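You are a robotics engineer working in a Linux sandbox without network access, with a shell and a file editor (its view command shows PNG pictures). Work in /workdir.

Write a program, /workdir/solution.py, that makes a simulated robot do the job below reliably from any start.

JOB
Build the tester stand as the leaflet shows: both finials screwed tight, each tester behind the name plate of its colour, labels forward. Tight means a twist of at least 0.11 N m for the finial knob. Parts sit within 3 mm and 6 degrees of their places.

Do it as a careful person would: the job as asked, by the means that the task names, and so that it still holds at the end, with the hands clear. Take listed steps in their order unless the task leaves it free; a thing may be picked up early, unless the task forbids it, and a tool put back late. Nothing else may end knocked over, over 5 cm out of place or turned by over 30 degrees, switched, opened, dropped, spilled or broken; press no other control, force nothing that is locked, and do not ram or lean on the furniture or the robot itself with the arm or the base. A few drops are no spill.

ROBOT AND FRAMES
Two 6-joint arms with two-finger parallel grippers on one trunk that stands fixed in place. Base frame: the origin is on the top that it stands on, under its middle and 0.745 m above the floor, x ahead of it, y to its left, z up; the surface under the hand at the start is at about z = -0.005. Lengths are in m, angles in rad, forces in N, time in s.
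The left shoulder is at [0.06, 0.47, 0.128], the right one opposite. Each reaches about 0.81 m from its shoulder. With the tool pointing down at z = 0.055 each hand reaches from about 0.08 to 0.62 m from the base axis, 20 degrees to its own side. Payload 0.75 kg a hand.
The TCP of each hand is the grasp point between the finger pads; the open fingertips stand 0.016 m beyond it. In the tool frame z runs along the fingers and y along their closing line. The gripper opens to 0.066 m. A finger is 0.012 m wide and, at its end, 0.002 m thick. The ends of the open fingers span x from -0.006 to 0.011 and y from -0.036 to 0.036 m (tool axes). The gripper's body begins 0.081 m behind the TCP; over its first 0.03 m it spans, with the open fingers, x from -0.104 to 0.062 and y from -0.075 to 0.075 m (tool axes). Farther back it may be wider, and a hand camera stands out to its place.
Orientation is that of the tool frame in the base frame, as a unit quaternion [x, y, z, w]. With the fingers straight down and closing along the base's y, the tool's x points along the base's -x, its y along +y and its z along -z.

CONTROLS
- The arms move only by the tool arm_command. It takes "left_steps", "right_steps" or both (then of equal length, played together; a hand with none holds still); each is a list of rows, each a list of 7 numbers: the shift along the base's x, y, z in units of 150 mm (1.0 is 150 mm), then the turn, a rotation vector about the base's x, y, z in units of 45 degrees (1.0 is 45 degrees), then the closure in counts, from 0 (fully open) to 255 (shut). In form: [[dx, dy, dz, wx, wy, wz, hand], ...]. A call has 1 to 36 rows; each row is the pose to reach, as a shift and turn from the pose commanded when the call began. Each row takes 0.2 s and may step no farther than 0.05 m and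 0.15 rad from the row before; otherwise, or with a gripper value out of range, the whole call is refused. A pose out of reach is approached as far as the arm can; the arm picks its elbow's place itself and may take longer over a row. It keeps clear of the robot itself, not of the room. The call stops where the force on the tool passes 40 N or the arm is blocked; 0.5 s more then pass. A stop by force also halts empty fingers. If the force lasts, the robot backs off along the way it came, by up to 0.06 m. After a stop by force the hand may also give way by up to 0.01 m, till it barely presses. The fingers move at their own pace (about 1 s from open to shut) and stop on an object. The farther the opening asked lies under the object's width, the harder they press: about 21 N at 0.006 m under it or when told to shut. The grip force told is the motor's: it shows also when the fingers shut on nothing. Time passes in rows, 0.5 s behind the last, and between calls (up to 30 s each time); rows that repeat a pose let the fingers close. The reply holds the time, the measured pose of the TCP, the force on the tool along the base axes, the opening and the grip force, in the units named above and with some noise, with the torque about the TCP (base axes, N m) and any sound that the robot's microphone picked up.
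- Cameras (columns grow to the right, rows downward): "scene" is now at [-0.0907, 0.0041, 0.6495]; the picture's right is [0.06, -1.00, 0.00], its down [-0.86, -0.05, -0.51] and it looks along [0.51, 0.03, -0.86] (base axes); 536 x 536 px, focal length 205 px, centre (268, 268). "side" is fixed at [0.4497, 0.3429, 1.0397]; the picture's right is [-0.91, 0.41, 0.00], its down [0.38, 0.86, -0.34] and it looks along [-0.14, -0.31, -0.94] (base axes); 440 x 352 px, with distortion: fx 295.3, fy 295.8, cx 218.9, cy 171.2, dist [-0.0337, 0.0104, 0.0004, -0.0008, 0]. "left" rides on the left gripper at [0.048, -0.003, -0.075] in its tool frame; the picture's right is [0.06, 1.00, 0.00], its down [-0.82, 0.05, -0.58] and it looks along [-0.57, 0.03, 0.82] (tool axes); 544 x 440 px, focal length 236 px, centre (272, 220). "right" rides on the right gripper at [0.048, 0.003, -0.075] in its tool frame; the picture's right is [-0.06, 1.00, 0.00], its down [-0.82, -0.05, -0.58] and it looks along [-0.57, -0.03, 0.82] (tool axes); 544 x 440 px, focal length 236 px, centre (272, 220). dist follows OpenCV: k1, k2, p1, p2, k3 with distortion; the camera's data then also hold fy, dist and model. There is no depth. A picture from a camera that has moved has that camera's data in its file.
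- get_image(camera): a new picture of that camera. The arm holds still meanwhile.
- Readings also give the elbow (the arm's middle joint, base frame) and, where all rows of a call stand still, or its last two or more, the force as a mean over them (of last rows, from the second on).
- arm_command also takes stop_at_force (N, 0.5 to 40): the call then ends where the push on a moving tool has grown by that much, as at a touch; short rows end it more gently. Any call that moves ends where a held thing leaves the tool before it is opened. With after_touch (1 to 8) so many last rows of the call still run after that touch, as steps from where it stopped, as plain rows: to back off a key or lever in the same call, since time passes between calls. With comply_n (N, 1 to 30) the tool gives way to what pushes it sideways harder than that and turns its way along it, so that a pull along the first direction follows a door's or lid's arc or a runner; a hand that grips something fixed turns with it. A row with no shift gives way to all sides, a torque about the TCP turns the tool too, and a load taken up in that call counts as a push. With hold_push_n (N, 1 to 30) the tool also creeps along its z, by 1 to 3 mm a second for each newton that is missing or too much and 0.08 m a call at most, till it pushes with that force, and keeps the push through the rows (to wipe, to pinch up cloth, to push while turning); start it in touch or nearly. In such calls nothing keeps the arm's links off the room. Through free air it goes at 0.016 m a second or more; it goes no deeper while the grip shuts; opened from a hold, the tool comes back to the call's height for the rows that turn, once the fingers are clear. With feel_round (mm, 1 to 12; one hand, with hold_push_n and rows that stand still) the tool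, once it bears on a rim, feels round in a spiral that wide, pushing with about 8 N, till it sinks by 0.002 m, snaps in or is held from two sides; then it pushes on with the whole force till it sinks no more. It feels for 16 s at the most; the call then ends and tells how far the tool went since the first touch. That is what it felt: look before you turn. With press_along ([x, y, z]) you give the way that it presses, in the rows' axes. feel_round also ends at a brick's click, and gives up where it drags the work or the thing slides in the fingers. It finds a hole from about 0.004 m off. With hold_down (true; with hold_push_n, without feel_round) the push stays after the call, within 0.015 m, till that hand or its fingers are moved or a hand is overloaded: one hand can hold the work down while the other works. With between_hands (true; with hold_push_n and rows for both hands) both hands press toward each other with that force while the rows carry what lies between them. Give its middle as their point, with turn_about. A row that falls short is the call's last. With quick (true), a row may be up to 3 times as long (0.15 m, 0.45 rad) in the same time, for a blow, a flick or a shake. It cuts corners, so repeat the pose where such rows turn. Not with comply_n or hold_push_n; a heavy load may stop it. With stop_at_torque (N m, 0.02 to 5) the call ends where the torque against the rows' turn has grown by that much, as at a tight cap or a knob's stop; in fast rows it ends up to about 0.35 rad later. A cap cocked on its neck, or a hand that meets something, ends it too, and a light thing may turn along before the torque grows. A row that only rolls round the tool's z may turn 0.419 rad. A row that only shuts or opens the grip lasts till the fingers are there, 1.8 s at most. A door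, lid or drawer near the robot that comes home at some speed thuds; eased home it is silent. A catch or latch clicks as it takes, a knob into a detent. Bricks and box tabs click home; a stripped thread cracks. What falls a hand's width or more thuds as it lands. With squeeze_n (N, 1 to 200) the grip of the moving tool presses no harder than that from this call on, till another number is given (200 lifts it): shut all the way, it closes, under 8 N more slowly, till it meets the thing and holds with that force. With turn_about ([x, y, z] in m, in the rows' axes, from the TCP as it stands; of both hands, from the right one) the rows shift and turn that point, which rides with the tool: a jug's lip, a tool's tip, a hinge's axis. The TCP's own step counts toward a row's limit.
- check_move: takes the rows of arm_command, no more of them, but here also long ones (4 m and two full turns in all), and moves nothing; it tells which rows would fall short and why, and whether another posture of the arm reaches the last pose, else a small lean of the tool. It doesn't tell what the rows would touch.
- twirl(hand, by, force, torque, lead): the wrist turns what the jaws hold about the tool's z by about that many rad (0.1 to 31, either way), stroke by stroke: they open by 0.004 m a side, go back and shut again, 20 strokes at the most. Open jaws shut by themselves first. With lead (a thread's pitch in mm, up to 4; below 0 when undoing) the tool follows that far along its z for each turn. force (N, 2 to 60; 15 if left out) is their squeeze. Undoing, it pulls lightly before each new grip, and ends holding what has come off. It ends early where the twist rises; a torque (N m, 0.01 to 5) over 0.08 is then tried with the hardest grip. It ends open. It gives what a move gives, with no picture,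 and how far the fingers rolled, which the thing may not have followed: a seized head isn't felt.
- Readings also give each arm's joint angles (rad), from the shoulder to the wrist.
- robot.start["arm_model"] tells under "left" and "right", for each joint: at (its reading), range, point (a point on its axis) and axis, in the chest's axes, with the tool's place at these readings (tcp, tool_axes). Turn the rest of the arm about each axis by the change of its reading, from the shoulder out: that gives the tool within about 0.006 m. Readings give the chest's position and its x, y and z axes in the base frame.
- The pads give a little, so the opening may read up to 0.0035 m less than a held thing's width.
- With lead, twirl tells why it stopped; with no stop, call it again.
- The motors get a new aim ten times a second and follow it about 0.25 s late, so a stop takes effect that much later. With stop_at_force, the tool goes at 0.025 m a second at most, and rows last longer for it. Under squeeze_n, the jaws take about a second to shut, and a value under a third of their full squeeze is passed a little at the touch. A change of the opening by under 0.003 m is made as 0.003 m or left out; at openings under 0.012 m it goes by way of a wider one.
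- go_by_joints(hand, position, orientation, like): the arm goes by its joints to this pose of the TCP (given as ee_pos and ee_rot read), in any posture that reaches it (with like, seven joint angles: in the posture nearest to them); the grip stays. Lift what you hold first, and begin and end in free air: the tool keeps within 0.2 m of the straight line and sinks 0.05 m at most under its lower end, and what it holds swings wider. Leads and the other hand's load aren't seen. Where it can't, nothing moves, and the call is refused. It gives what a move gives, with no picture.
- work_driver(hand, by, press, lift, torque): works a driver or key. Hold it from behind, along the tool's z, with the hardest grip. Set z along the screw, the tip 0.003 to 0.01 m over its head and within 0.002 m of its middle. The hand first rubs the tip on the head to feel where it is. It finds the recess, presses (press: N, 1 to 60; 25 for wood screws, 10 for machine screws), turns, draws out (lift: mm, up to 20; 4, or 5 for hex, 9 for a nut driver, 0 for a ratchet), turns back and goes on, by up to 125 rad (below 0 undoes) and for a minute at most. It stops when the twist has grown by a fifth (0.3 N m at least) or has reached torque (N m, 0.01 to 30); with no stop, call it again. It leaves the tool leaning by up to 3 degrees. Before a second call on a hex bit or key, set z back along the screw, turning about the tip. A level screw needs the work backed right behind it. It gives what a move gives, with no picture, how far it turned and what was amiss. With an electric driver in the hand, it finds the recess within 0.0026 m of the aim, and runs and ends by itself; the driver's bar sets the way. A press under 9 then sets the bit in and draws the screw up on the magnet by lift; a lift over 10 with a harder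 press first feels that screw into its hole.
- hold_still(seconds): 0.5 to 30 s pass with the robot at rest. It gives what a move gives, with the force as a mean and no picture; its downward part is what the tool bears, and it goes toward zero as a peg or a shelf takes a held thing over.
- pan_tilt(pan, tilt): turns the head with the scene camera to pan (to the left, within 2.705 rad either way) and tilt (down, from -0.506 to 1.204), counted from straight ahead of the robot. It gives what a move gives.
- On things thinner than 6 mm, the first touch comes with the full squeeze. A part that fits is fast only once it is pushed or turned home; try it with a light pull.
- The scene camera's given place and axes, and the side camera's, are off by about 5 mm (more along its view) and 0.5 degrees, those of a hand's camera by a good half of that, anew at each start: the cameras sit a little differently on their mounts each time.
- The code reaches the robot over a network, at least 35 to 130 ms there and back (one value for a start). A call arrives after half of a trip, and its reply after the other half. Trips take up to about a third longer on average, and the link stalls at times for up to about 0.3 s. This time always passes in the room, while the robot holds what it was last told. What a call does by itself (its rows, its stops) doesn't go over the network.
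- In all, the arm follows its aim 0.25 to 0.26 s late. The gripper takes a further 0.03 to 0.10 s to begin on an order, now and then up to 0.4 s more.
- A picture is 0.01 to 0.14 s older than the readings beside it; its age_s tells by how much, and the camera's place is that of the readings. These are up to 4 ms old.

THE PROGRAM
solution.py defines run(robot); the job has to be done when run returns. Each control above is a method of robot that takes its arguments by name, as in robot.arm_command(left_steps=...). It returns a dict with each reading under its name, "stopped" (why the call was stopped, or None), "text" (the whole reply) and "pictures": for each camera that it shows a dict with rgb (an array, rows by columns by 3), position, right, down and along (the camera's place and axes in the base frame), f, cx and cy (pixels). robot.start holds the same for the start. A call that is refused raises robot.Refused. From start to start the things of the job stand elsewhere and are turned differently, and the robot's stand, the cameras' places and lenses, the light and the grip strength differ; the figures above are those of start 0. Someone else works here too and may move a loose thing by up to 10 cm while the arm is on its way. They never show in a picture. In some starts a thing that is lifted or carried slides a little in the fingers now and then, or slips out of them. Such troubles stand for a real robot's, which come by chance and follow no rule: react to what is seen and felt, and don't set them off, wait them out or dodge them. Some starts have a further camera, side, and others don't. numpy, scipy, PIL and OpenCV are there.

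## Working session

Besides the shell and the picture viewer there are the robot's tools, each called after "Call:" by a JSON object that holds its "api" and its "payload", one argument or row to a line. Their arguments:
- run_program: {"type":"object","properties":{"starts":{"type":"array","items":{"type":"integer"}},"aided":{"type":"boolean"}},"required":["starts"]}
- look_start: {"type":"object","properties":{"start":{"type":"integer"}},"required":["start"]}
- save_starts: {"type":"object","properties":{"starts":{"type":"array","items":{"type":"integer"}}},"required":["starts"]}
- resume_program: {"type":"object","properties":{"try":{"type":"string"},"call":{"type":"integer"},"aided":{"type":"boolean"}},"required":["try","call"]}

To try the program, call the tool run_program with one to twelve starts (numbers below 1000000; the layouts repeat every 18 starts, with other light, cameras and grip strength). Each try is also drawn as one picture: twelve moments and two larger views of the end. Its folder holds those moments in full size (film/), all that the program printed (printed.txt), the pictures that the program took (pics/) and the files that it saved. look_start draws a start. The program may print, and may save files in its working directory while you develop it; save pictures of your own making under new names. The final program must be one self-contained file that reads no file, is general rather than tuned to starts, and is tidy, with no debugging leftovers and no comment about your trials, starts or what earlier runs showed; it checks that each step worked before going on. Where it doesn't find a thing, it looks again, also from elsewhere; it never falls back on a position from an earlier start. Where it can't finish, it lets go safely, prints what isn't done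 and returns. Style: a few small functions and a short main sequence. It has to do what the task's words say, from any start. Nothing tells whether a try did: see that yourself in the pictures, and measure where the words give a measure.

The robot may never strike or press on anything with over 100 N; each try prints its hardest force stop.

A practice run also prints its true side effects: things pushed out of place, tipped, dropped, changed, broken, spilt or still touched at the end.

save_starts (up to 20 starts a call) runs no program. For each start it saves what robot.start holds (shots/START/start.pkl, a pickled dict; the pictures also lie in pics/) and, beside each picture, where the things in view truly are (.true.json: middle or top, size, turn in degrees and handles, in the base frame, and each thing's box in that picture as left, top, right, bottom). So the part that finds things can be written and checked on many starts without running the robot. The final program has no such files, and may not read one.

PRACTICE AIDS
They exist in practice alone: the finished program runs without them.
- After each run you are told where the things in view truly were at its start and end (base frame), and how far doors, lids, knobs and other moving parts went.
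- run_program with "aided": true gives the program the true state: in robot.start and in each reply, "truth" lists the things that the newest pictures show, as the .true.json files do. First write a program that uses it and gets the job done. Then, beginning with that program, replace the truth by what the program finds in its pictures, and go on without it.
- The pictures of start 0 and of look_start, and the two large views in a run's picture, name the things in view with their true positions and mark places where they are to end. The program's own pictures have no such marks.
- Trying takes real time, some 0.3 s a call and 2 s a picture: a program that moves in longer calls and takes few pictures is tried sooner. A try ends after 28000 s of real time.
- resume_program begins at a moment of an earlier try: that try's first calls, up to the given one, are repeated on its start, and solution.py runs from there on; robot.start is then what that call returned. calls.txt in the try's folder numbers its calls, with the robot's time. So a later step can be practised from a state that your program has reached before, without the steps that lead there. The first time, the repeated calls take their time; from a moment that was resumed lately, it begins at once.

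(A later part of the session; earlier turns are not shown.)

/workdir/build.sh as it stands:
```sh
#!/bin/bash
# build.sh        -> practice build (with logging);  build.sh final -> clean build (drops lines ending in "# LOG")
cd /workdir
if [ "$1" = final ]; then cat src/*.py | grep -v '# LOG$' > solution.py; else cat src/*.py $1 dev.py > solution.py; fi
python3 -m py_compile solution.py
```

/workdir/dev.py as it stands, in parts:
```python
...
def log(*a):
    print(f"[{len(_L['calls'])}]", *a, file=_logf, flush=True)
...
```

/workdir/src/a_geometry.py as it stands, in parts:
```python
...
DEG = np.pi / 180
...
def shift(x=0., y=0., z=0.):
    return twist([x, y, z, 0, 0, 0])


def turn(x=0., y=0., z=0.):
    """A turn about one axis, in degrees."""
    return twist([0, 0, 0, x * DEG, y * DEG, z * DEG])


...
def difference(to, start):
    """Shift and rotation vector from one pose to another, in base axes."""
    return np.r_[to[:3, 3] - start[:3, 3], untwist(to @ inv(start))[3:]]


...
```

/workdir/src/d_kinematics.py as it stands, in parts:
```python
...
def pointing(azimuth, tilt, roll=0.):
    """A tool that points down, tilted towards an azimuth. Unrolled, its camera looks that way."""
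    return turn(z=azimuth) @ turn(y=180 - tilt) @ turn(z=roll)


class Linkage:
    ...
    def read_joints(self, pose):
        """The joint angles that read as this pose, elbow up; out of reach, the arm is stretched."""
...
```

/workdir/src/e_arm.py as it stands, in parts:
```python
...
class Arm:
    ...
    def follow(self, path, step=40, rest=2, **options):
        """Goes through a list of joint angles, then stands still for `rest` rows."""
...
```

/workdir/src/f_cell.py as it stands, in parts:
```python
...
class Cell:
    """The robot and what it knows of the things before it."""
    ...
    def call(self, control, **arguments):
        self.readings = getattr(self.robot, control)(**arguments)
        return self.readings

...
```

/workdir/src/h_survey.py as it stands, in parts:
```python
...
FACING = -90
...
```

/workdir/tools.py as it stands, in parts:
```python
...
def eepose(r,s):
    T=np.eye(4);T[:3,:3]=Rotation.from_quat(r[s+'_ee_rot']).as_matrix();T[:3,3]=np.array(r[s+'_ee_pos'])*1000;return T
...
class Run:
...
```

```bash
cd /workdir && cat src/i_planning.py src/j_handling.py src/z_main.py dev.py tools.py
```

```text
# ---------------------------------------------------------------- choosing a grip

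class Grip:
    """The tool's pose on a part. Grips of one kind are the same but for the part's symmetry."""

    def __init__(self, shape, point, azimuth, tilt, width, cost, beyond=0):
        self.pose = shift(*point) @ pointing(azimuth, tilt) @ shift(z=-beyond)
        self.tilt, self.width, self.cost = tilt, width, cost
        self.kind = (point, tilt, width, {FINIAL: 0, CUP: 0, POST: azimuth % 180}.get(shape, azimuth))


def grips(shape, points, azimuths, tilts, width, cost=0., beyond=0):
    """Grips at the given points; the first point and the first tilt are the best."""
    found = [Grip(shape, point, azimuth, tilt, width, cost + 2 * points.index(point) + abs(tilt - tilts[0]) / 8, beyond)
             for point, azimuth, tilt in product(points, azimuths, tilts)]
    return [grip for grip in found if PALM.distance(apply(inv(grip.pose), shape.points)).min() > 8]


ACROSS, ALONG, ALL_ROUND = (0, 180), (90, 270), range(0, 360, 15)
GRIPS = {
    PLINTH: grips(PLINTH, [(0, -12.5, 28)], ACROSS, [-10], 18, beyond=14),
    RISER: grips(RISER, [(0, 0, 27), (0, 0, 37)], ACROSS, [0, 20, -20, 35], 56)
    + grips(RISER, [(0, -17.8, 40)], ACROSS, [0, 15, -20], 20.4, cost=8),
    POST: grips(POST, [(0, 0, 150), (0, 0, 172)], ACROSS, [15, 0, 30, 40, 50, 65, -20, -35, -50], 22)
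    + grips(POST, [(0, 0, 150), (0, 0, 172)], ALONG, [15, 0, 30, 50, 65, -30], 18, cost=2),
    HEADER: grips(HEADER, [(0, 0, 62), (-35, 0, 62), (-70, 0, 62), (35, 0, 62)], ACROSS, [0, 15, 30, -15, -30], 3),
    PLATE: grips(PLATE, [(0, 0, 22)], ALONG, [15, 0, 30, -15, -30], 40, beyond=8)
    + grips(PLATE, [(0, 0, 22)], ACROSS, [0, 20, 35, -20], 3, cost=8, beyond=8),
    FINIAL: grips(FINIAL, [(0, 0, 10), (0, 0, 13)], ALL_ROUND[::2], [0, 25, -25, 50, -40], 24, beyond=9),
    TESTER: grips(TESTER, [(0, 0, 46)], ALL_ROUND, [25, 10, 40, 55, 70, -5, -20, -35, -50], 30),
    CUP: grips(CUP, [(0, 0, 42)], ALL_ROUND, [25, 10, 40, 55, 70, -5, -20, -35, -50], 30)}
LIFT = 35


def backed_off(tool, by=65):
    return shift(*by * unit([0, 0, 1] - tool[:3, 2])) @ tool


def merit(cell, arm, thing, grip, pose, depth):
    """How much room the arm has to take the thing from this pose or leave it there; None if it can't."""
    tool = pose @ grip.pose
    if tool[2, 2] > -0.3 or abs(tool[2, 1]) > 0.2:
        return None
    stands = [arm.links.joints_for(at, 0) for at in (shift(z=8) @ tool, backed_off(tool), shift(z=depth + LIFT) @ tool)]
    if not all(arm.links.allows(q, 0.03) for q in stands):
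        return None
    others, width, room = cell.solids(thing), min(grip.width + 14, OPEN), 16
    if cell.gap(hand_solids(tool, width), others, 1) < 1:
        return None
    for q, opening in zip(stands, (width, OPEN, grip.width)):
        room = cell.gap(arm.solids(q, opening), others, room)
    at_ease = sum(arm.links.allows(q, margin) for q in stands for margin in (0.08, 0.15))
    return room + 0.7 * at_ease - grip.cost if room > 4 else None


def ways(cell, thing, pose, depth, wanted=None, usable=None):
    """The best (merit, grip) at a pose for each (arm, kind of grip), or for those wanted."""
    best = {}
    for arm, grip in product(cell.arms, usable or GRIPS[thing.shape]):
        if wanted is None or (arm, grip.kind) in wanted:
            value = merit(cell, arm, thing, grip, pose, depth)
            if value is not None and value > best.get((arm, grip.kind), [-np.inf])[0]:
                best[arm, grip.kind] = value, grip
    return best


def best_move(taking, leaving, pose):
    """The arm, the grip and the thing's end pose that suit both ends best, or None."""
    both = [key for key in taking if key in leaving]
    if not both:
        return None
    key = max(both, key=lambda key: taking[key][0] + leaving[key][0] + min(taking[key][0], leaving[key][0]))
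    log("move", key[0].side, key[1], taking[key][0], leaving[key][0], len(both))  # LOG
    return key[0], taking[key][1], pose @ leaving[key][1].pose @ inv(taking[key][1].pose)


# ---------------------------------------------------------------- picking and placing

def look_again(cell, arm, thing):
    """Checks from where the hand is that the thing has not been moved, and locates it finely."""
    view = arm.photograph()
    before, views = thing.pose, thing.views
    spin = 0 if thing.shape in ROUND else 1.5
    if thing.shape is PLINTH:
        return track(cell, thing, view, spread([5, 5, 1], [0, 0, 2]))
    if not confirm(cell, thing, [before], [view], spread([2.5, 2.5, 1.5], [0.7, 0.7, spin])):
        return False
    if norm(thing.pose[:3, 3] - before[:3, 3]) < 5:
        thing.views = [view] + views[:5]
    return True


def pick(cell, arm, thing, grip):
    arm.other.park()
    arm.opening = OPEN
    arm.travel(arm.links.joints_for(backed_off(thing.pose @ grip.pose)))
    if not look_again(cell, arm, thing):
        raise Trouble(f"the {thing.name} is not where it was")
    tool = thing.pose @ grip.pose
    arm.opening = min(grip.width + 16, OPEN)
    arm.slide(backed_off(tool, 32))
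    arm.settle(backed_off(tool, 32), 1.5)
    arm.slide(tool, step=8)
    arm.settle(tool, 0.8)
    arm.opening = 0
    arm.follow([], rest=8)
    log("gripped", thing.name, arm.width, difference(arm.pose, tool) / spread(1, 1))  # LOG
    if not max(grip.width - 5, 0.7) < arm.width < grip.width + 3:
        raise Trouble(f"the fingers missed the {thing.name}")
    arm.load, arm.grip = thing, inv(arm.pose) @ thing.pose
    above = shift(z=thing.sunk + LIFT) @ tool
    thing.sunk, thing.holder, thing.done, thing.views = 0, None, False, []
    arm.slide(above, step=6)
    arm.settle(above, 4)
    log("lifted", arm.width, cell.readings[arm.side + "_contact_force"])  # LOG


def check_hold(cell, arm, thing, base):
    """Locates the held thing and what it is to go on, in the same picture."""
    view = arm.photograph()
    tool = arm.links.true_pose(view.q)
    held = [(thing.shape, tool @ arm.grip)]
    if base:
        track(cell, cell.plinth, view, spread([2.5, 2.5, 1], [0, 0, 0.7]), held)
    if base is cell.riser:
        track(cell, base, view, spread(0.5, [0, 0, 0.2]), held)
    slack = spread([2, 1, 2], [1.5, 4, 2])
    fit = Fit(thing.shape, held[0][1], [view], slack, cell.solids(), tool)
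    if fit.quality > 0.35:
        arm.grip = inv(tool) @ fit.pose


def lower(arm, goal, depth):
    """Lowers the held thing onto its goal, pushing lightly. Returns how far above it the thing stays."""
    def tool(height):
        return shift(z=height) @ goal @ inv(arm.grip)

    arm.slide(tool(depth + 4), step=4)
    arm.settle(tool(depth + 4), 0.5, arm.grip[:3, 3])
    log("hover", difference(arm.pose @ arm.grip, goal) / spread(1, 1))  # LOG
    for height in (depth - 4, -6):
        arm.slide(tool(height), step=3)
        log("down", height, difference(arm.pose @ arm.grip, goal) / spread(1, 1), arm.cell.readings[arm.side + "_contact_force"])  # LOG
    return (arm.pose @ arm.grip)[2, 3] - goal[2, 3]


def let_go(arm):
    """Takes the push off, opens a little and backs away."""
    arm.follow([arm.q])
    if arm.load:
        arm.load.pose = arm.pose @ arm.grip
    arm.load, arm.opening = None, min(arm.width + 16, OPEN)
    arm.follow([], rest=5)
    arm.slide(backed_off(arm.pose), step=10, rest=0)
    arm.opening = OPEN
    arm.follow([], rest=4)


def place(cell, arm, thing, goal, depth, base):
    seat = inv(base.pose) @ goal if base else None
    arm.travel(arm.links.joints_for(shift(z=depth + LIFT) @ goal @ inv(arm.grip)))
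    arm.slide(shift(z=depth + 16) @ goal @ inv(arm.grip))
    check_hold(cell, arm, thing, base)
    goal = base.pose @ seat if base else goal
    lower(arm, goal, depth)
    let_go(arm)
    thing.sunk, thing.holder = depth, base
    look_again(cell, arm, thing)
    log("placed", thing.name, difference(thing.pose, goal) / spread(1, 1))  # LOG


def transfer(cell, thing, goal, depth, base):
    taking = ways(cell, thing, thing.pose, thing.sunk)
    move = best_move(taking, ways(cell, thing, goal, depth, taking), goal)
    if not move:
        raise Trouble(f"no hand can bring the {thing.name} to its place")
    arm, grip, goal = move
    pick(cell, arm, thing, grip)
    place(cell, arm, thing, goal, depth, base)


def plinth_place(cell):
    """The free place nearest to the middle, close before the robot, for the plinth to face it."""
    places = [shift(x, y, cell.table) @ turn(z=FACING + angle) for x, y, angle in sorted(
        product(range(215, 330, 15), range(-120, 121, 5), range(-9, 10, 3)), key=lambda p: p[0] + 2 * abs(p[1]) + 3 * abs(p[2])))]
    return next(place for place in places if clearance([(PLINTH, place)], cell.solids(cell.plinth), 8) >= 8)


def run(robot):
    cell = Cell(robot)
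    survey(cell)
    transfer(cell, cell.plinth, plinth_place(cell), 0, None)
    for thing in cell.things[1:4]:
        transfer(cell, thing, thing.base.pose @ thing.seat, thing.depth, thing.base)
    for arm in cell.arms:
        arm.park()


# ================= practice-only logging
import pickle as _pk, time as _tm, traceback as _tb, sys as _sys
np.set_printoptions(precision=2, suppress=True, linewidth=170)
_L = dict(calls=[], views=[], fits=[], notes=[]); _T0 = _tm.process_time(); _W0 = _tm.time()
_logf = open('log.txt', 'w')
def log(*a):
    print(f"[{len(_L['calls'])}]", *a, file=_logf, flush=True)
def _name(sh):
    for k, v in globals().items():
        if v is sh: return k
    for k, v in MATS.items():
        if v is sh: return f"MATS['{k}']"
def _sol(l): return [(_name(s), p) for s, p in l if _name(s)]
class _Robot:
    def __init__(s, r): s._r = r; s.start = r.start; s.Refused = r.Refused
    def __getattr__(s, n):
        def f(**k):
            r = getattr(s._r, n)(**k)
            who = [fr.name for fr in _tb.extract_stack()[:-1] if fr.name not in ('call', 'run', '<module>', 'f', 'g')][-5:]
            _L['calls'].append(dict(name=n, args=k, who=who, r={a: b for a, b in r.items() if a != 'pictures'},
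                aims=[(a.aim, a.bias, a.lead) for a in _L['cell'].arms] if 'cell' in _L else None))
            extra = [l for l in r['text'].split('\n') if l and not l.startswith(('time', 'left_', 'right_', 'chest', 'head')) and 'joints allow' not in l]
            if n != 'get_image' and (extra or r.get('stopped')): log('REPLY', n, r.get('stopped'), extra)
            return r
        return f
_vi = View.__init__
def _v(s, picture, pose, screens=()):
    _vi(s, picture, pose, screens); s.n = len(_L['calls'])
    _L['views'].append(dict(n=s.n, pic={k: v for k, v in picture.items() if k != 'rgb'}, pose=pose, screens=_sol(screens)))
View.__init__ = _v
_fi = Fit.__init__
def _f(s, shape, guess, views, slack, screens=(), frame=None):
    _fi(s, shape, guess, views, slack, screens, frame)
    who = _sys._getframe(1).f_code.co_name
    _L['fits'].append(dict(n=len(_L['calls']), who=who, shape=_name(shape), guess=guess, views=[(v.n, v.pose) for v in views], slack=slack, screens=_sol(screens), frame=frame, pose=s.pose, quality=s.quality, count=s.count))
    if not who.startswith('<'): log('fit', len(_L['fits']) - 1, who, _name(shape), 'q %.2f n %d' % (s.quality, s.count), 'moved', difference(s.pose, guess) / spread(1, 1))
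Fit.__init__ = _f
_ci = Cell.__init__
def _c(s, robot): _ci(s, robot); _L['cell'] = s
Cell.__init__ = _c
_ti = Trouble.__init__
def _t(s, *a): _ti(s, *a); log('TROUBLE', *a, [fr.name for fr in _tb.extract_stack()[:-1]][-5:])
Trouble.__init__ = _t
_run = run
def run(robot):
    try: _run(_Robot(robot))
    except BaseException: log(_tb.format_exc()); raise
    finally:
        c = _L.pop('cell'); _L['errors'] = [a.links.errors for a in c.arms]; _L['mounts'] = [a.mount for a in c.arms]
        _L['things'] = [(t.name, _name(t.shape), t.pose) for t in c.things]; _L['scenery'] = _sol(c.scenery)
        _L['start'] = {a: b for a, b in robot.start.items() if a != 'pictures'}
        _L['start']['pictures'] = {n: {k: v for k, v in p.items() if k != 'rgb'} for n, p in robot.start['pictures'].items()}
        log('END cpu %.0f wall %.0f sim %.0f pics %d' % (_tm.process_time() - _T0, _tm.time() - _W0, c.readings['time'], len(_L['views'])))
        _pk.dump(_L, open('log.pkl', 'wb'))
import glob,pickle,sys
exec(''.join(open(f).read() for f in sorted(glob.glob('/workdir/src/[a-y]_*.py'))))
np.set_printoptions(precision=2,suppress=True,linewidth=150)
def draw(view,items,scale=1,crop=None,flip=True):
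    im=view.rgb[:,:,::-1].clip(0,255).astype('u1');im=cv2.resize(im,None,fx=scale,fy=scale,interpolation=cv2.INTER_CUBIC);allp=[]
    for k,(sh,po,*scr) in enumerate(items):
        o=Outline(view,sh,po,po,scr[0] if scr else ())
        for u in o.pixels: cv2.circle(im,tuple(np.rint((u+.5)*scale-.5).astype(int).tolist()),1,[(0,0,255),(0,255,0),(255,255,0)][k%3],-1)
        allp.append(view.project(apply(po,sh.middle)))
    if crop:
        c=np.clip(allp[0]*scale,crop/2,np.array(im.shape[1::-1])-crop/2).astype(int);im=im[c[1]-crop//2:c[1]+crop//2,c[0]-crop//2:c[0]+crop//2]
    return np.ascontiguousarray(im[::-1,::-1] if flip else im)
def sheet(ims,cols,out='/workdir/v/a.png'):
    H=max(i.shape[0] for i in ims);W=max(i.shape[1] for i in ims)
    ims=[cv2.copyMakeBorder(i,0,H-i.shape[0],0,W-i.shape[1],0) for i in ims]
    while len(ims)%cols: ims.append(ims[0]*0)
    cv2.imwrite(out,np.vstack([np.hstack(ims[i:i+cols]) for i in range(0,len(ims),cols)]))
def campose(c):
    T=np.eye(4);T[:3,:3]=Rotation.from_matrix(np.c_[c['right'],c['down'],c['along']]).as_matrix();T[:3,3]=np.array(c['position'])*1000;return T
def eepose(r,s):
    T=np.eye(4);T[:3,:3]=Rotation.from_quat(r[s+'_ee_rot']).as_matrix();T[:3,3]=np.array(r[s+'_ee_pos'])*1000;return T
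def tri(obs):
    A=np.zeros((3,3));b=np.zeros(3)
    for v,uv in obs:
        d=unit(v.pose[:3,:3]@np.r_[(np.array(uv)-v.centre)/v.focal,1]);M=np.eye(3)-np.outer(d,d);A+=M;b+=M@v.pose[:3,3]
    return np.linalg.solve(A,b)
def onplane(v,uv,z):
    d=v.pose[:3,:3]@np.r_[(np.array(uv)-v.centre)/v.focal,1];return v.pose[:3,3]+d*(z-v.pose[2,3])/d[2]

import json,os
class Run:
    def __init__(s,n=None,k='*'):
        s.dir=sorted(glob.glob('/workdir/runs/*'))[-1] if n is None else glob.glob('/workdir/runs/%03d_start%s'%(int(n),k))[0]
        s.__dict__.update(pickle.load(open(s.dir+'/log.pkl','rb')));s.k=int(s.dir.split('start')[1]);s.cache={}
        fs=sorted((int(os.path.basename(f).split('_')[0]),f) for f in glob.glob(s.dir+'/pics/*.png'));ns=[i+1 for i,c in enumerate(s.calls) if c['name']=='get_image']
        s.files=dict(zip(ns[::-1],[f for _,f in fs][::-1]))
        s.links=[Linkage((60,y,128)) for y in(470,-470)]
        for l,e in zip(s.links,s.errors): l.errors=e
    def view(s,n,cal=False):
        e=[v for v in s.views if v['n']==n][0];f=s.files[n]
        v=View(dict(e['pic'],rgb=cv2.imread(f)[:,:,::-1]),e['pose'],[(eval(a),p) for a,p in e['screens']]);v.n=n;v.side=f.split('_')[-1][:-4]
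        if v.side!='scene':
            i=v.side=='right';k=s.links[i];v.q=k.read_joints(campose(e['pic'])@inv(s.mounts[i]));v.tool=k.true_pose(v.q)
            if cal:
                p=v.tool@s.mounts[i]@twist(k.errors[-6:]);v.screens=[(a,p@inv(v.pose)@b) for a,b in v.screens];v.pose=p
        return v
    def truth(s,n=None):
        return s.calls[n-1]['r']['truth'] if n else json.load(open(glob.glob(f'/workdir/shots/{s.k%18}/pics/*scene.true.json')[0]))['things']
    def showfit(s,i,scale=1,crop=None,nv=3):
        f=s.fits[i];out=[]
        for n,p in f['views'][:nv]:
            v=s.view(n);v.screens=[(a,p@inv(v.pose)@b) for a,b in v.screens];v.pose=p
            out.append(label(draw(v,[(eval(f['shape']),f['pose'],[(eval(a),b) for a,b in f['screens']])],scale,crop,v.side!='scene'),f"fit{i} pic{n} q{f['quality']:.2f}"))
        return out
    def pic(s,n,scale=1):
        f=s.files[n];im=cv2.imread(f)
        if 'scene' not in f and 'side' not in f: im=im[::-1,::-1]
        return label(cv2.resize(im,None,fx=scale,fy=scale,interpolation=cv2.INTER_AREA if scale<1 else cv2.INTER_CUBIC),f.split('/')[-1][:-4])
def label(im,t):
    im=np.ascontiguousarray(im);cv2.putText(im,str(t),(4,14),0,.45,(0,255,255),1);return im
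def fake_cell(r):
    class R: start=r.start
    c=Cell(R)
    for a,e in zip(c.arms,r.errors): a.links.errors=e.copy()
    return c
def surveyed(n,k):
    r=Run(n,k);c=fake_cell(r);S=[];V=[]
    for f in r.fits:
        if f['who']=='sight_plinth':
            m,p=f['views'][0];v=r.view(m);v.arm=c.arms[v.side=='right'];V.append(v)
            if f['count']>120 and f['quality']>.45:
                g=Fit(PLINTH,f['pose'],[v],spread(8,3.5),frame=v.pose);c.plinth.pose=shift(*g.pose[:3,3])@turn(z=heading(g.pose))
                S.append((v,inv(g.pose)@v.pose,np.linalg.cholesky(inv(9*inv(g.information)+np.diag(spread(.3,.06)**2))).T))
    calibrate(c,S)
    for v in V: v.correct(v.arm.camera(v.q))
    o=r.view(r.views[0]['n']);f=Fit(PLINTH,c.plinth.pose,[o],spread(8,.7),frame=o.pose);o.correct(c.plinth.pose@inv(f.pose)@o.pose)
    c.table=c.plinth.pose[2,3]
    return r,c,o,V
LINK=LOWER_LINK
for _f in('a','b'):
    if os.path.exists(f'/workdir/v/{_f}.png'): os.remove(f'/workdir/v/{_f}.png')

def furnished(n,k):
    r,c,o,V=surveyed(n,k)
    for sh,ar,re in((LEAFLET,(530,0),(120,150)),(MATS['left'],(330,270),(130,130)),(MATS['right'],(330,-290),(130,130))):
        f=find_large(sh,o,(*ar,c.table),re,range(-116,-63,2));g=Fit(sh,f.pose,V,spread([4,4,0],[0,0,1]),c.solids());c.scenery.append((sh,g.pose))
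    return r,c,o,V
def tpose(t): return shift(*np.r_[t['centre'][:2],t['foot_top_z'][0]]*1000)@turn(z=t['yaw'])
def log(*a): pass
```

```bash
cd /workdir && python3 - <<'E'
s=open('src/j_handling.py').read()
old=s[s.index("    places = [shift(x, y, cell.table)"):s.index("    return next(place for place")]
new='''    spots = sorted(product(range(215, 330, 15), range(-120, 121, 5), range(-9, 10, 3)), key=lambda p: np.abs(p) @ [1, 2, 3])
    places = (shift(x, y, cell.table) @ turn(z=FACING + angle) for x, y, angle in spots)
'''
open('src/j_handling.py','w').write(s.replace(old,new))
E
./build.sh && echo BUILD OK; ls runs; ls runs/009*; ls start0/pics
```

```text
BUILD OK
002_start1
003_start1
004_start1
005_start1
006_start1
007_start1
008_start0
008_start10
008_start13
008_start14
008_start15
008_start2
008_start3
008_start7
008_start8
009_start0
009_start14
runs/009_start0:
film
film.png
pics
printed.txt
solution.py

runs/009_start14:
film
film.png
pics
printed.txt
solution.py
000_left.json
000_left.png
000_right.json
000_right.png
000_scene.json
000_scene.png
000_side.json
000_side.png
```

View /workdir/start0/pics/000_scene.png

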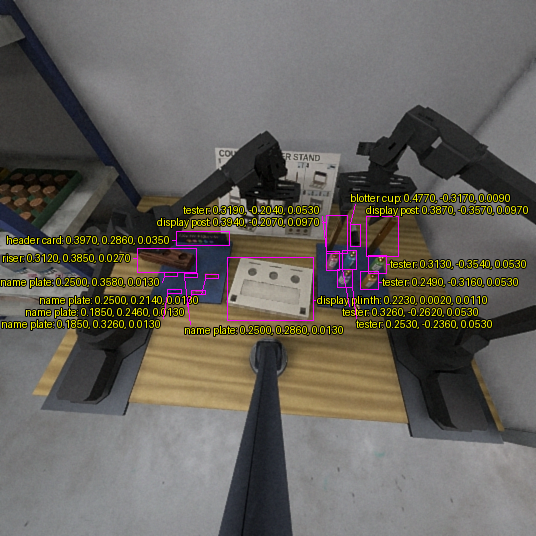

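Call:
{"api": "run_program", "payload": {
  "starts": [0,14,1],
  "aided": true
}}

```text
start 0: the program ran to its end; ended at 383 s after 176 calls; force stops 0; side effects: none; picture: runs/010_start0/film.png
truly, at the start (base frame, m): display plinth middle [0.223, 0.002, 0.011], turned 82.0 degrees; riser middle [0.312, 0.385, 0.027], turned -102.0 degrees; display post middle [0.394, -0.207, 0.097], turned -93.0 degrees; display post middle [0.387, -0.357, 0.097], turned -93.0 degrees; header card middle [0.397, 0.286, 0.035], turned -90.0 degrees; name plate middle [0.25, 0.214, 0.013], turned -90.0 degrees; tester middle [0.249, -0.316, 0.053], turned -58.0 degrees; name plate middle [0.185, 0.246, 0.013], turned -90.0 degrees; tester middle [0.319, -0.204, 0.053], turned -68.0 degrees; name plate middle [0.25, 0.358, 0.013], turned -90.0 degrees; tester middle [0.313, -0.354, 0.053], turned -83.0 degrees; name plate middle [0.185, 0.326, 0.013], turned -90.0 degrees; tester middle [0.326, -0.262, 0.053], turned -8.0 degrees; name plate middle [0.25, 0.286, 0.013], turned -90.0 degrees; tester middle [0.253, -0.236, 0.053], turned -108.0 degrees; blotter cup middle [0.477, -0.317, 0.009], turned 87.0 degrees
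truly, at the end (base frame, m): display plinth middle [0.206, -0.001, 0.011], turned -90.0 degrees; riser middle [0.23, 0.0, 0.038], turned -90.0 degrees; display post middle [0.275, 0.111, 0.099], turned -90.0 degrees; display post middle [0.276, -0.113, 0.099], turned -90.0 degrees; header card middle [0.397, 0.286, 0.035], turned -90.0 degrees; name plate middle [0.25, 0.214, 0.013], turned -90.0 degrees; tester middle [0.249, -0.316, 0.053], turned -58.0 degrees; name plate middle [0.185, 0.246, 0.013], turned -90.0 degrees; tester middle [0.319, -0.204, 0.053], turned -68.0 degrees; name plate middle [0.25, 0.358, 0.013], turned -90.0 degrees; tester middle [0.313, -0.354, 0.053], turned -83.0 degrees; name plate middle [0.185, 0.326, 0.013], turned -90.0 degrees; tester middle [0.326, -0.262, 0.053], turned -8.0 degrees; name plate middle [0.25, 0.286, 0.013], turned -90.0 degrees; tester middle [0.253, -0.236, 0.053], turned -108.0 degrees; blotter cup middle [0.477, -0.317, 0.009], turned 87.0 degrees

start 14: the program crashed; ended at 6 s after 3 calls; force stops 0; side effects: none; picture: runs/010_start14/film.png
truly, at the start (base frame, m): display plinth middle [0.373, -0.003, 0.007], turned 6.0 degrees; riser middle [0.373, 0.297, 0.023], turned 91.0 degrees; display post middle [0.453, -0.192, 0.094], turned -88.0 degrees; display post middle [0.457, -0.342, 0.094], turned -88.0 degrees; header card middle [0.463, 0.27, 0.031], turned -88.0 degrees; name plate middle [0.318, 0.193, 0.009], turned -88.0 degrees; tester middle [0.316, -0.311, 0.049], turned -53.0 degrees; name plate middle [0.252, 0.223, 0.009], turned -88.0 degrees; tester middle [0.378, -0.195, 0.049], turned -63.0 degrees; name plate middle [0.314, 0.337, 0.009], turned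 -88.0 degrees; tester middle [0.382, -0.344, 0.049], turned -78.0 degrees; name plate middle [0.25, 0.303, 0.009], turned -88.0 degrees; tester middle [0.369, -0.262, 0.049], turned 55.0 degrees; name plate middle [0.316, 0.265, 0.009], turned -88.0 degrees; tester middle [0.314, -0.231, 0.049], turned -103.0 degrees; blotter cup middle [0.546, -0.254, 0.006], turned -84.0 degrees
truly, at the end (base frame, m): display plinth middle [0.373, -0.003, 0.007], turned 6.0 degrees; riser middle [0.373, 0.297, 0.023], turned 91.0 degrees; display post middle [0.453, -0.192, 0.094], turned -88.0 degrees; display post middle [0.457, -0.342, 0.094], turned -88.0 degrees; header card middle [0.463, 0.27, 0.031], turned -88.0 degrees; name plate middle [0.318, 0.193, 0.009], turned -88.0 degrees; tester middle [0.316, -0.311, 0.049], turned -53.0 degrees; name plate middle [0.252, 0.223, 0.009], turned -88.0 degrees; tester middle [0.378, -0.195, 0.049], turned -63.0 degrees; name plate middle [0.314, 0.337, 0.009], turned -88.0 degrees; tester middle [0.382, -0.344, 0.049], turned -78.0 degrees; name plate middle [0.25, 0.303, 0.009], turned -88.0 degrees; tester middle [0.369, -0.262, 0.049], turned 55.0 degrees; name plate middle [0.316, 0.265, 0.009], turned -88.0 degrees; tester middle [0.314, -0.231, 0.049], turned -103.0 degrees; blotter cup middle [0.546, -0.254, 0.006], turned -84.0 degrees
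Traceback (most recent call last):
  File "solution.py", line 1133, in run
    try: _run(_Robot(robot))
         ~~~~^^^^^^^^^^^^^^^
  File "solution.py", line 1080, in run
    survey(cell)
    ~~~~~~^^^^^^
  File "solution.py", line 867, in survey
    arm.park()
    ~~~~~~~~^^
  File "solution.py", line 560, in park
    self.travel(self.home)
    ~~~~~~~~~~~^^^^^^^^^^^
  File "solution.py", line 555, in travel
    self.follow(path[1:-1] + [goal + (path[-2] - goal) * share for share in (0.4, 0.1, 0)], step=48)
    ~~~~~~~~~~~^^^^^^^^^^^^^^^^^^^^^^^^^^^^^^^^^^^^^^^^^^^^^^^^^^^^^^^^^^^^^^^^^^^^^^^^^^^^^^^^^^^^^
  File "solution.py", line 509, in follow
    raise Trouble(f"the {self.side} arm was stopped ({reply['stopped']})")
<run_path>.Trouble: the left arm was stopped (None)

start 1: the program crashed; ended at 9 s after 6 calls; force stops 0; side effects: none; picture: runs/010_start1/film.png
truly, at the start (base frame, m): display plinth middle [0.344, -0.106, 0.007], turned -88.0 degrees; riser middle [0.372, 0.178, 0.023], turned -92.0 degrees; display post middle [0.427, -0.319, 0.094], turned -95.0 degrees; display post middle [0.414, -0.468, 0.094], turned -95.0 degrees; header card middle [0.444, 0.175, 0.031], turned -92.0 degrees; name plate middle [0.295, 0.108, 0.009], turned -92.0 degrees; tester middle [0.294, -0.414, 0.049], turned 174.0 degrees; name plate middle [0.231, 0.143, 0.009], turned -92.0 degrees; tester middle [0.34, -0.297, 0.049], turned 92.0 degrees; name plate middle [0.3, 0.252, 0.009], turned -92.0 degrees; tester middle [0.339, -0.461, 0.049], turned -85.0 degrees; name plate middle [0.234, 0.223, 0.009], turned -92.0 degrees; tester middle [0.346, -0.386, 0.049], turned -125.0 degrees; name plate middle [0.297, 0.18, 0.009],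 turned -92.0 degrees; tester middle [0.283, -0.323, 0.049], turned -38.0 degrees; blotter cup middle [0.416, -0.414, 0.052], turned 144.0 degrees
truly, at the end (base frame, m): display plinth middle [0.344, -0.106, 0.007], turned -88.0 degrees; riser middle [0.372, 0.178, 0.023], turned -92.0 degrees; display post middle [0.427, -0.319, 0.094], turned -95.0 degrees; display post middle [0.414, -0.468, 0.094], turned -95.0 degrees; header card middle [0.444, 0.175, 0.031], turned -92.0 degrees; name plate middle [0.295, 0.108, 0.009], turned -92.0 degrees; tester middle [0.294, -0.414, 0.049], turned 174.0 degrees; name plate middle [0.231, 0.143, 0.009], turned -92.0 degrees; tester middle [0.34, -0.297, 0.049], turned 92.0 degrees; name plate middle [0.3, 0.252, 0.009], turned -92.0 degrees; tester middle [0.339, -0.461, 0.049], turned -85.0 degrees; name plate middle [0.234, 0.223, 0.009], turned -92.0 degrees; tester middle [0.346, -0.386, 0.049], turned -125.0 degrees; name plate middle [0.297, 0.18, 0.009], turned -92.0 degrees; tester middle [0.283, -0.323, 0.049], turned -38.0 degrees; blotter cup middle [0.416, -0.414, 0.052], turned 144.0 degrees
Traceback (most recent call last):
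  File "solution.py", line 1133, in run
    try: _run(_Robot(robot))
         ~~~~^^^^^^^^^^^^^^^
  File "solution.py", line 1080, in run
    survey(cell)
    ~~~~~~^^^^^^
  File "solution.py", line 870, in survey
    views = look_round(cell)
  File "solution.py", line 842, in look_round
    views.append(arm.look_at(apply(cell.plinth.pose, PLINTH.middle * 2), *stand))
                 ~~~~~~~~~~~^^^^^^^^^^^^^^^^^^^^^^^^^^^^^^^^^^^^^^^^^^^^^^^^^^^^
  File "solution.py", line 583, in look_at
    self.travel(q)
    ~~~~~~~~~~~^^^
  File "solution.py", line 553, in travel
    stops = [self.q] + self.route(goal)
                       ~~~~~~~~~~^^^^^^
  File "solution.py", line 550, in route
    raise Trouble(f"no free way for the {self.side} arm")
<run_path>.Trouble: no free way for the left arm
```

```bash
cd /workdir && grep -v -E 'sight_plinth|colour' runs/010_start0/log.txt | awk -F'[][]' '$2>50' | cut -c1-170 | grep -v 'confirm' ; echo; cat runs/010_start14/log.txt | head -5; cat runs/010_start1/log.txt | head
```

```text
[51] calibration [0.5 0.2 0.3 0.4 0.3 0.3 0.2 0.1 0.2 0.3 0.3 0.2 0.2 0.6 0.2 0.3 0.4 0.3]
[51] fit 39 survey LEAFLET q 0.74 n 1913 moved [ 1.55  0.94  0.   -0.   -0.   -0.24]
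[51] fit 46 survey MATS['left'] q 0.69 n 2206 moved [ 1.49 -0.13 -0.    0.   -0.    0.68]
[51] fit 53 survey MATS['right'] q 0.69 n 2584 moved [ 1.25 -0.05 -0.   -0.    0.   -0.61]
[51] move left ((0, -12.5, 28), -10, 18, 0) 20.2 20.2 4
[53] fit 116 track PLINTH q 0.84 n 270 moved [ 0.43  0.26 -0.84  0.    0.    0.05]
[69] gripped plinth 19.3 [1.01 1.39 1.12 0.34 0.18 0.38]
[71] lifted 18.8 [0.3, -0.4, -14.1]
[74] fit 117 check_hold PLINTH q 0.85 n 133 moved [-2.86  3.37 -1.42  3.63  4.14  0.08]
[81] hover [-0.15 -0.13  3.58  0.41 -0.02 -0.04]
[82] down -4 [ 0.09 -0.52  2.42  0.17 -0.11  0.01] [-0.7, -4.0, 7.0]
[83] down -6 [ 0.13 -0.62  2.37 -0.08 -0.19  0.06] [0.3, -3.1, 8.1]
[88] fit 118 track PLINTH q 0.88 n 290 moved [ 0.09  0.61 -3.09  0.   -0.   -0.01]
[88] placed plinth [ 0.22 -0.11 -0.72 -0.08 -0.19  0.06]
[88] move left ((0, 0, 37), 0, 56, 0) 18.2 18.2 15
[106] gripped riser 55.599999999999994 [-2.31  1.19  2.8  -0.16 -0.17  0.34]
[107] lifted 55.599999999999994 [0.4, 0.3, -6.1]
[110] fit 120 track PLINTH q 0.83 n 111 moved [ 0.1  -0.5   0.32 -0.    0.    0.03]
[110] fit 121 check_hold RISER q 0.83 n 330 moved [-2.72 -0.89 -0.07 -0.05  0.01  0.25]
[113] hover [ 0.04 -0.37 10.19  0.04 -0.02 -0.13]
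[114] down 2 [-0.1  -0.31  2.47  0.03 -0.01 -0.09] [0.4, 2.9, 1.8]
[115] down -6 [-0.25 -0.51  1.75 -0.38 -0.09 -0.04] [0.6, -0.3, 14.0]
[120] placed riser [-0.09  0.4  -1.18  0.37  0.02 -0.05]
[120] move right ((0, 0, 150), 40, 22, 0) 17.075 17.075 7
[129] gripped left post 21.6 [-0.63  0.54  0.05  0.01 -0.1  -0.15]
[130] lifted 21.6 [0.0, 0.1, -5.2]
[133] fit 124 track PLINTH q 0.00 n 0 moved [-0.  0.  0.  0.  0. -0.]
[133] fit 125 check_hold POST q 0.74 n 349 moved [-0.46 -1.55  1.17  0.12 -0.14 -1.02]
[142] hover [-2.22  3.24 23.62  0.51 -0.19  0.12]
[143] down 16 [-0.35  2.56 18.64  0.59  0.07 -0.03] [0.3, 0.9, 1.6]
[144] down -6 [-0.24  2.81 -2.27  0.61  0.14 -0.4 ] [0.8, 1.2, 2.3]
[149] placed left post [-0.68  2.62 -6.79  0.09  0.44 -0.8 ]
[149] move right ((0, 0, 150), 15, 22, 0) 20.2 20.2 24
[155] gripped right post 21.6 [-0.11 -0.48 -1.52 -0.09  0.26 -0.05]
[156] lifted 21.6 [0.4, -0.5, -5.1]
[159] fit 128 track PLINTH q 0.83 n 94 moved [ 0.58  0.93  0.8   0.   -0.   -0.02]
[159] fit 129 check_hold POST q 0.70 n 463 moved [ 0.52  1.71  3.08  0.32 -0.27  0.32]
[168] hover [ 0.4  -1.62 21.68 -0.38  0.02 -0.18]
[169] down 16 [-0.03 -0.02 15.28  0.12  0.02 -0.03] [4.1, 8.6, 0.2]
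[170] down -6 [-0.5  -0.71 -6.04  0.02 -0.02 -0.01] [1.9, 2.6, 3.7]
[175] placed right post [-0.15 -1.37 -6.62 -0.2   0.24  0.2 ]
[176] END cpu 73 wall 364 sim 383 pics 34

[3] REPLY arm_command None ['left hand out of reach, approached as far as the arm can: row 1 (row 1: the arm is stretched; short by 0.018 m and 0.0 rad)']
[3] TROUBLE the left arm was stopped (None) ['run', 'survey', 'park', 'travel', 'follow']
[3] Traceback (most recent call last):
  File "solution.py", line 1133, in run
    try: _run(_Robot(robot))
[6] TROUBLE no free way for the left arm ['survey', 'look_round', 'look_at', 'travel', 'route']
[6] Traceback (most recent call last):
  File "solution.py", line 1133, in run
    try: _run(_Robot(robot))
         ~~~~^^^^^^^^^^^^^^^
  File "solution.py", line 1080, in run
    survey(cell)
    ~~~~~~^^^^^^
  File "solution.py", line 870, in survey
    views = look_round(cell)
```

View /workdir/runs/010_start0/film.png

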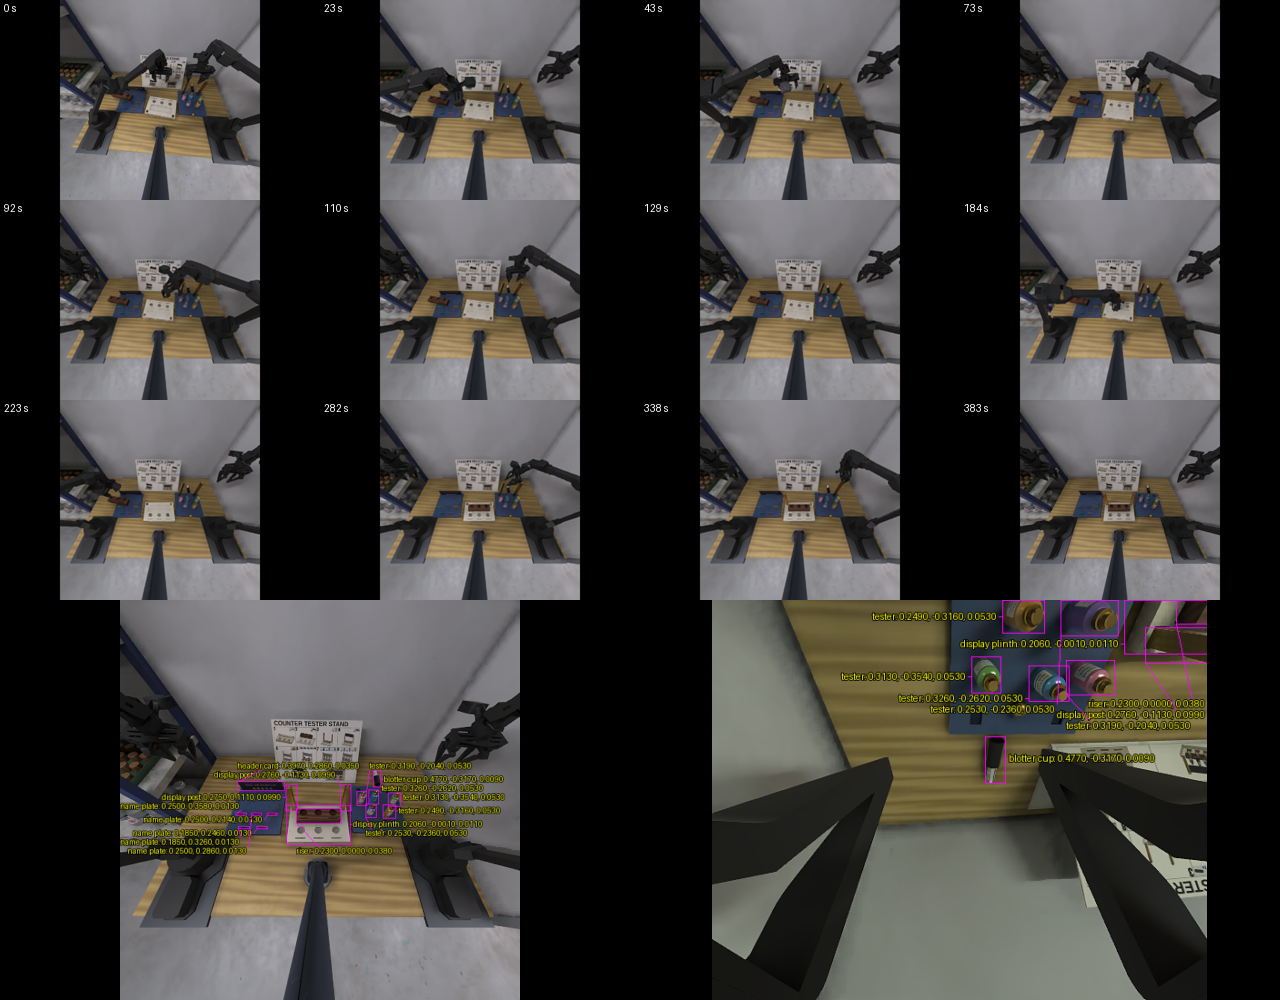

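```bash
cd /workdir && cat > t5.py <<'E'
from tools import *
r=Run(10,0)
for c in r.calls[::-1]:
    if c['r'].get('truth'):
        for t in c['r']['truth']:
            if t['name'] in('display plinth','riser','display post'): print({k:v for k,v in t.items() if k!='box'})
        break
for lo,hi in((131,145),(157,171)):
  for n in range(lo,hi):
    c=r.calls[n-1]
    if c['name']!='arm_command': continue
    L=r.links[1];q=L.read_joints(eepose(c['r'],'right'));aim=r.calls[n]['aims'][1][0]
    print(n,c['who'][-2],len(c['args']['right_steps']),'q',(q*1000).round(0),'aim-q',((aim-q)*1000).round(0),'lead',c['aims'][1][2]*1000)
r=Run(10,14);print(r.start['left_joint angles'],r.start['left_ee_pos'],r.start['right_joint angles'],r.start['right_ee_pos'])
for k in range(18):
    s=pickle.load(open(f'shots/{k}/start.pkl','rb'));print(k,s['left_ee_pos'],s['left_joint angles'][3],s['right_ee_pos'],s['right_joint angles'][3])
E
OMP_NUM_THREADS=1 python3 t5.py
```

```text
{'name': 'display plinth', 'centre': [0.206, -0.001, 0.011], 'size': [0.26, 0.176, 0.032], 'yaw': -90.0, 'tilt': 0, 'foot_top_z': [-0.005, 0.027]}
{'name': 'riser', 'centre': [0.23, 0.0, 0.038], 'size': [0.19, 0.056, 0.036], 'yaw': -90.0, 'tilt': 0, 'foot_top_z': [0.02, 0.056]}
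{'name': 'display post', 'centre': [0.275, 0.111, 0.099], 'size': [0.018, 0.022, 0.197], 'yaw': -90.0, 'tilt': 0, 'foot_top_z': [0.001, 0.198]}
{'name': 'display post', 'centre': [0.276, -0.113, 0.099], 'size': [0.018, 0.022, 0.197], 'yaw': -90.0, 'tilt': 0, 'foot_top_z': [0.001, 0.198]}
131 travel 19 q [1142.  537. 1002.  288. 1012. -496.] aim-q [ 11.  -7. -14. -20. -21.  20.] lead [ 5.  11.  -9.  -1.5 -2.   3. ]
132 slide 4 q [1134.  537. 1062.  298.  965. -510.] aim-q [  4.  -3.  -3. -18. -16.   8.] lead [-5.  11.   9.   1.5 -2.  -3. ]
134 slide 6 q [1130.  561. 1068.  319.  955. -545.] aim-q [  4.  -9.   4. -16. -24.   5.] lead [-5.  11.   9.   1.5 -2.  -3. ]
135 settle 3 q [1135.  559. 1071.  324.  946. -558.] aim-q [ 12. -33.  -3. -20. -17.   8.] lead [  5.   -11.     5.39   1.5   -2.    -3.  ]
136 settle 3 q [1132.  561. 1064.  317.  958. -560.] aim-q [  4. -35. -14. -20. -19.  19.] lead [ -4.9 -11.   -9.   -1.5   2.    3. ]
137 settle 3 q [1132.  558. 1080.  328.  938. -560.] aim-q [ 13. -35.  -8. -25.  -9.  24.] lead [  3.41 -11.     9.     1.5   -2.     3.  ]
138 settle 3 q [1138.  558. 1063.  317.  957. -554.] aim-q [ 11. -35. -21. -24. -10.  23.] lead [  5.   -10.58  -9.    -1.5    2.     3.  ]
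139 settle 3 q [1130.  556. 1071.  323.  953. -556.] aim-q [  5. -34.  -6. -24. -15.  21.] lead [ -5.   -11.     9.     1.5   -2.    -0.62]
140 settle 3 q [1140.  557. 1068.  312.  950. -547.] aim-q [  8. -16. -25. -20. -13.  16.] lead [ 5.    6.65 -9.   -1.5  -2.    3.  ]
141 settle 3 q [1126.  558. 1058.  324.  964. -561.] aim-q [  5. -11. -15. -20. -21.  16.] lead [-5.  11.  -9.   1.5  2.  -3. ]
142 settle 3 q [1139.  555. 1078.  324.  935. -558.] aim-q [  9.  -8.  -7. -27.  -9.  26.] lead [ 5.  11.   9.  -1.5 -2.   3. ]
143 slide 5 q [1133.  558. 1090.  335.  923. -570.] aim-q [  6.  -8.   3. -28. -20.  20.] lead [-5.  11.   9.   1.5 -2.  -3. ]
144 slide 11 q [1134.  567. 1144.  354.  862. -595.] aim-q [  7.  -7.   5. -24. -20.  10.] lead [-3.19 11.    9.    1.5  -2.   -3.  ]
157 travel 19 q [1097.  401. 1109. -195. 1919. 2667.] aim-q [-10. -36.  15.  20. -23.   8.] lead [  5.  -11.    9.    1.5  -2.    3. ]
158 slide 4 q [1087.  377. 1192. -186. 1844. 2696.] aim-q [-15. -31.  10.  19. -22.  -1.] lead [ -5.  -11.    9.    1.5  -2.    3. ]
160 slide 6 q [1086.  387. 1219. -179. 1811. 2706.] aim-q [ -7. -11.  19.  15. -25.  -3.] lead [ 5.  11.   9.   1.5 -2.   2.3]
161 settle 3 q [1086.  391. 1221. -187. 1809. 2698.] aim-q [ -3. -12.  20.  15. -25. -10.] lead [ 5.  11.   9.  -1.5 -2.  -3. ]
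162 settle 3 q [1090.  389. 1228. -188. 1803. 2695.] aim-q [ -4. -20.  14.  21. -18.  -9.] lead [ 5.    1.46  9.    1.5  -2.   -3.  ]
163 settle 3 q [1091.  393. 1214. -184. 1818. 2695.] aim-q [-10. -13.   4.  21. -23.  -4.] lead [ 1.13 11.   -9.    1.5   2.    0.76]
164 settle 3 q [1085.  393. 1222. -183. 1806. 2695.] aim-q [-11. -39.  22.  19. -23.  -1.] lead [ -5.   -11.     9.     0.98  -2.     3.  ]
165 settle 3 q [1090.  385. 1229. -183. 1808. 2695.] aim-q [ -2. -33.  14.  16. -18.  -0.] lead [  5.   -11.     7.62  -0.55   2.     3.  ]
166 settle 3 q [1090.  386. 1225. -183. 1810. 2694.] aim-q [ -7.  -7.  -6.  14. -19.   2.] lead [ 0.57 11.   -9.   -1.5   2.    3.  ]
167 settle 3 q [1089.  393. 1216. -187. 1812. 2695.] aim-q [-11. -11.   1.  17. -24.   3.] lead [-3.45 11.   -9.   -1.5  -0.15  3.  ]
168 settle 3 q [1089.  394. 1225. -187. 1809. 2699.] aim-q [-11. -36.  15.  22. -25.  -0.] lead [ -3.76 -11.     9.     1.5   -2.     3.  ]
169 slide 4 q [1088.  390. 1251. -182. 1779. 2699.] aim-q [ -7. -31.  13.  18. -21.   2.] lead [ -0.59 -11.     9.     1.5   -2.     3.  ]
170 slide 10 q [1090.  396. 1312. -182. 1713. 2709.] aim-q [ -4.  -7.  13.  19. -23.   2.] lead [ 4.5  11.    9.    1.23 -2.    3.  ]
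[0.969, 0.625, 0.0, 0.703, 0.002, 1.84, 0.96] [0.3482, 0.0497, 0.2094] [0.709, 0.12, 0.0, 1.473, 0.0, 1.569, 0.7] [0.3565, -0.2156, 0.2121]
0 [0.3512, 0.0279, 0.217] 0.309 [0.2899, -0.2023, 0.2849] 1.368
1 [0.3958, 0.4679, 0.2681] 1.504 [0.3279, -0.3809, 0.2749] 1.667
2 [0.3405, 0.0893, 0.2172] 0.997 [0.3929, -0.3063, 0.2411] 1.463
3 [0.3341, 0.1104, 0.2106] 1.159 [0.3355, -0.1048, 0.2453] 0.974
4 [0.3377, 0.1003, 0.2107] 1.094 [0.3213, -0.1443, 0.2119] 1.347
5 [0.3436, 0.0788, 0.216] 0.922 [0.3351, -0.2496, 0.272] 1.422
6 [0.2869, 0.0106, 0.2104] 0.665 [0.3421, -0.3146, 0.2748] 1.534
7 [0.3442, 0.0737, 0.2115] 0.908 [0.3527, -0.2227, 0.2131] 1.503
8 [0.35, 0.0365, 0.2082] 0.55 [0.3387, -0.2446, 0.2652] 1.424
9 [0.2873, 0.0098, 0.2082] 0.667 [0.2876, -0.2049, 0.2721] 1.436
10 [0.2873, 0.0117, 0.2183] 0.616 [0.3692, -0.308, 0.2215] 1.62
11 [0.3317, 0.1202, 0.214] 1.201 [0.4145, -0.3137, 0.2151] 1.477
12 [0.3458, 0.0648, 0.2094] 0.848 [0.2714, -0.2275, 0.3018] 1.422
13 [0.3502, 0.0375, 0.2153] 0.503 [0.2813, -0.2152, 0.3067] 1.337
14 [0.3482, 0.0497, 0.2094] 0.703 [0.3565, -0.2156, 0.2121] 1.473
15 [0.3428, 0.0834, 0.2117] 0.972 [0.3369, -0.2465, 0.2135] 1.616
16 [0.3407, 0.0921, 0.2499] 0.852 [0.3202, -0.1467, 0.218] 1.337
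17 [0.3401, 0.0924, 0.2413] 0.902 [0.3579, -0.2133, 0.2098] 1.47
```

```bash
cd /workdir
cat > x_noise.py <<'E'
def run(robot):
    cell = Cell(robot)
    a = cell.arms[1]
    a.follow([a.links.read_joints(shift(290,-300,300)@pointing(20,10))])
    def go(tag, rows, **k):
        b = a.reading
        cell.call("arm_command", right_steps=[(np.array(r, float)/np.repeat([150,45*DEG],3)).tolist()+[0] for r in rows], **k)
        log(tag, (difference(a.reading, ref)*[1,1,1,1e3,1e3,1e3]).round(1), ((a.q-q0)*1e3).round(1))
    ref = a.reading; q0 = a.q
    Z=[0]*6
    for i in range(4): go('zero', [Z]*2)
    for i in range(10): go('tiny', [[0,0,0.01*(-1)**i,0,0,0]]*2)
    for i in range(10): go('tinyrot', [[0,0,0,0,0,1e-4*(-1)**i]]*2)
    for i in range(10): go('loop z10', [[0,0,5,0,0,0],[0,0,10,0,0,0],[0,0,10,0,0,0],[0,0,5,0,0,0],Z,Z,Z])
    for i in range(16): go('z10', [[0,0,5*(-1)**i,0,0,0]]+[[0,0,10*(-1)**i,0,0,0]]*3)
    for i in range(16): go('z-1', [[0,0,-1,0,0,0]]*2)
    for i in range(12): go('y+.5', [[0,.5,0,0,0,0]]*2)
    for i in range(12): go('z-1 stop', [[0,0,-1,0,0,0]]*2, stop_at_force=20)
E
./build.sh x_noise.py && echo OK
```

```text
OK
```

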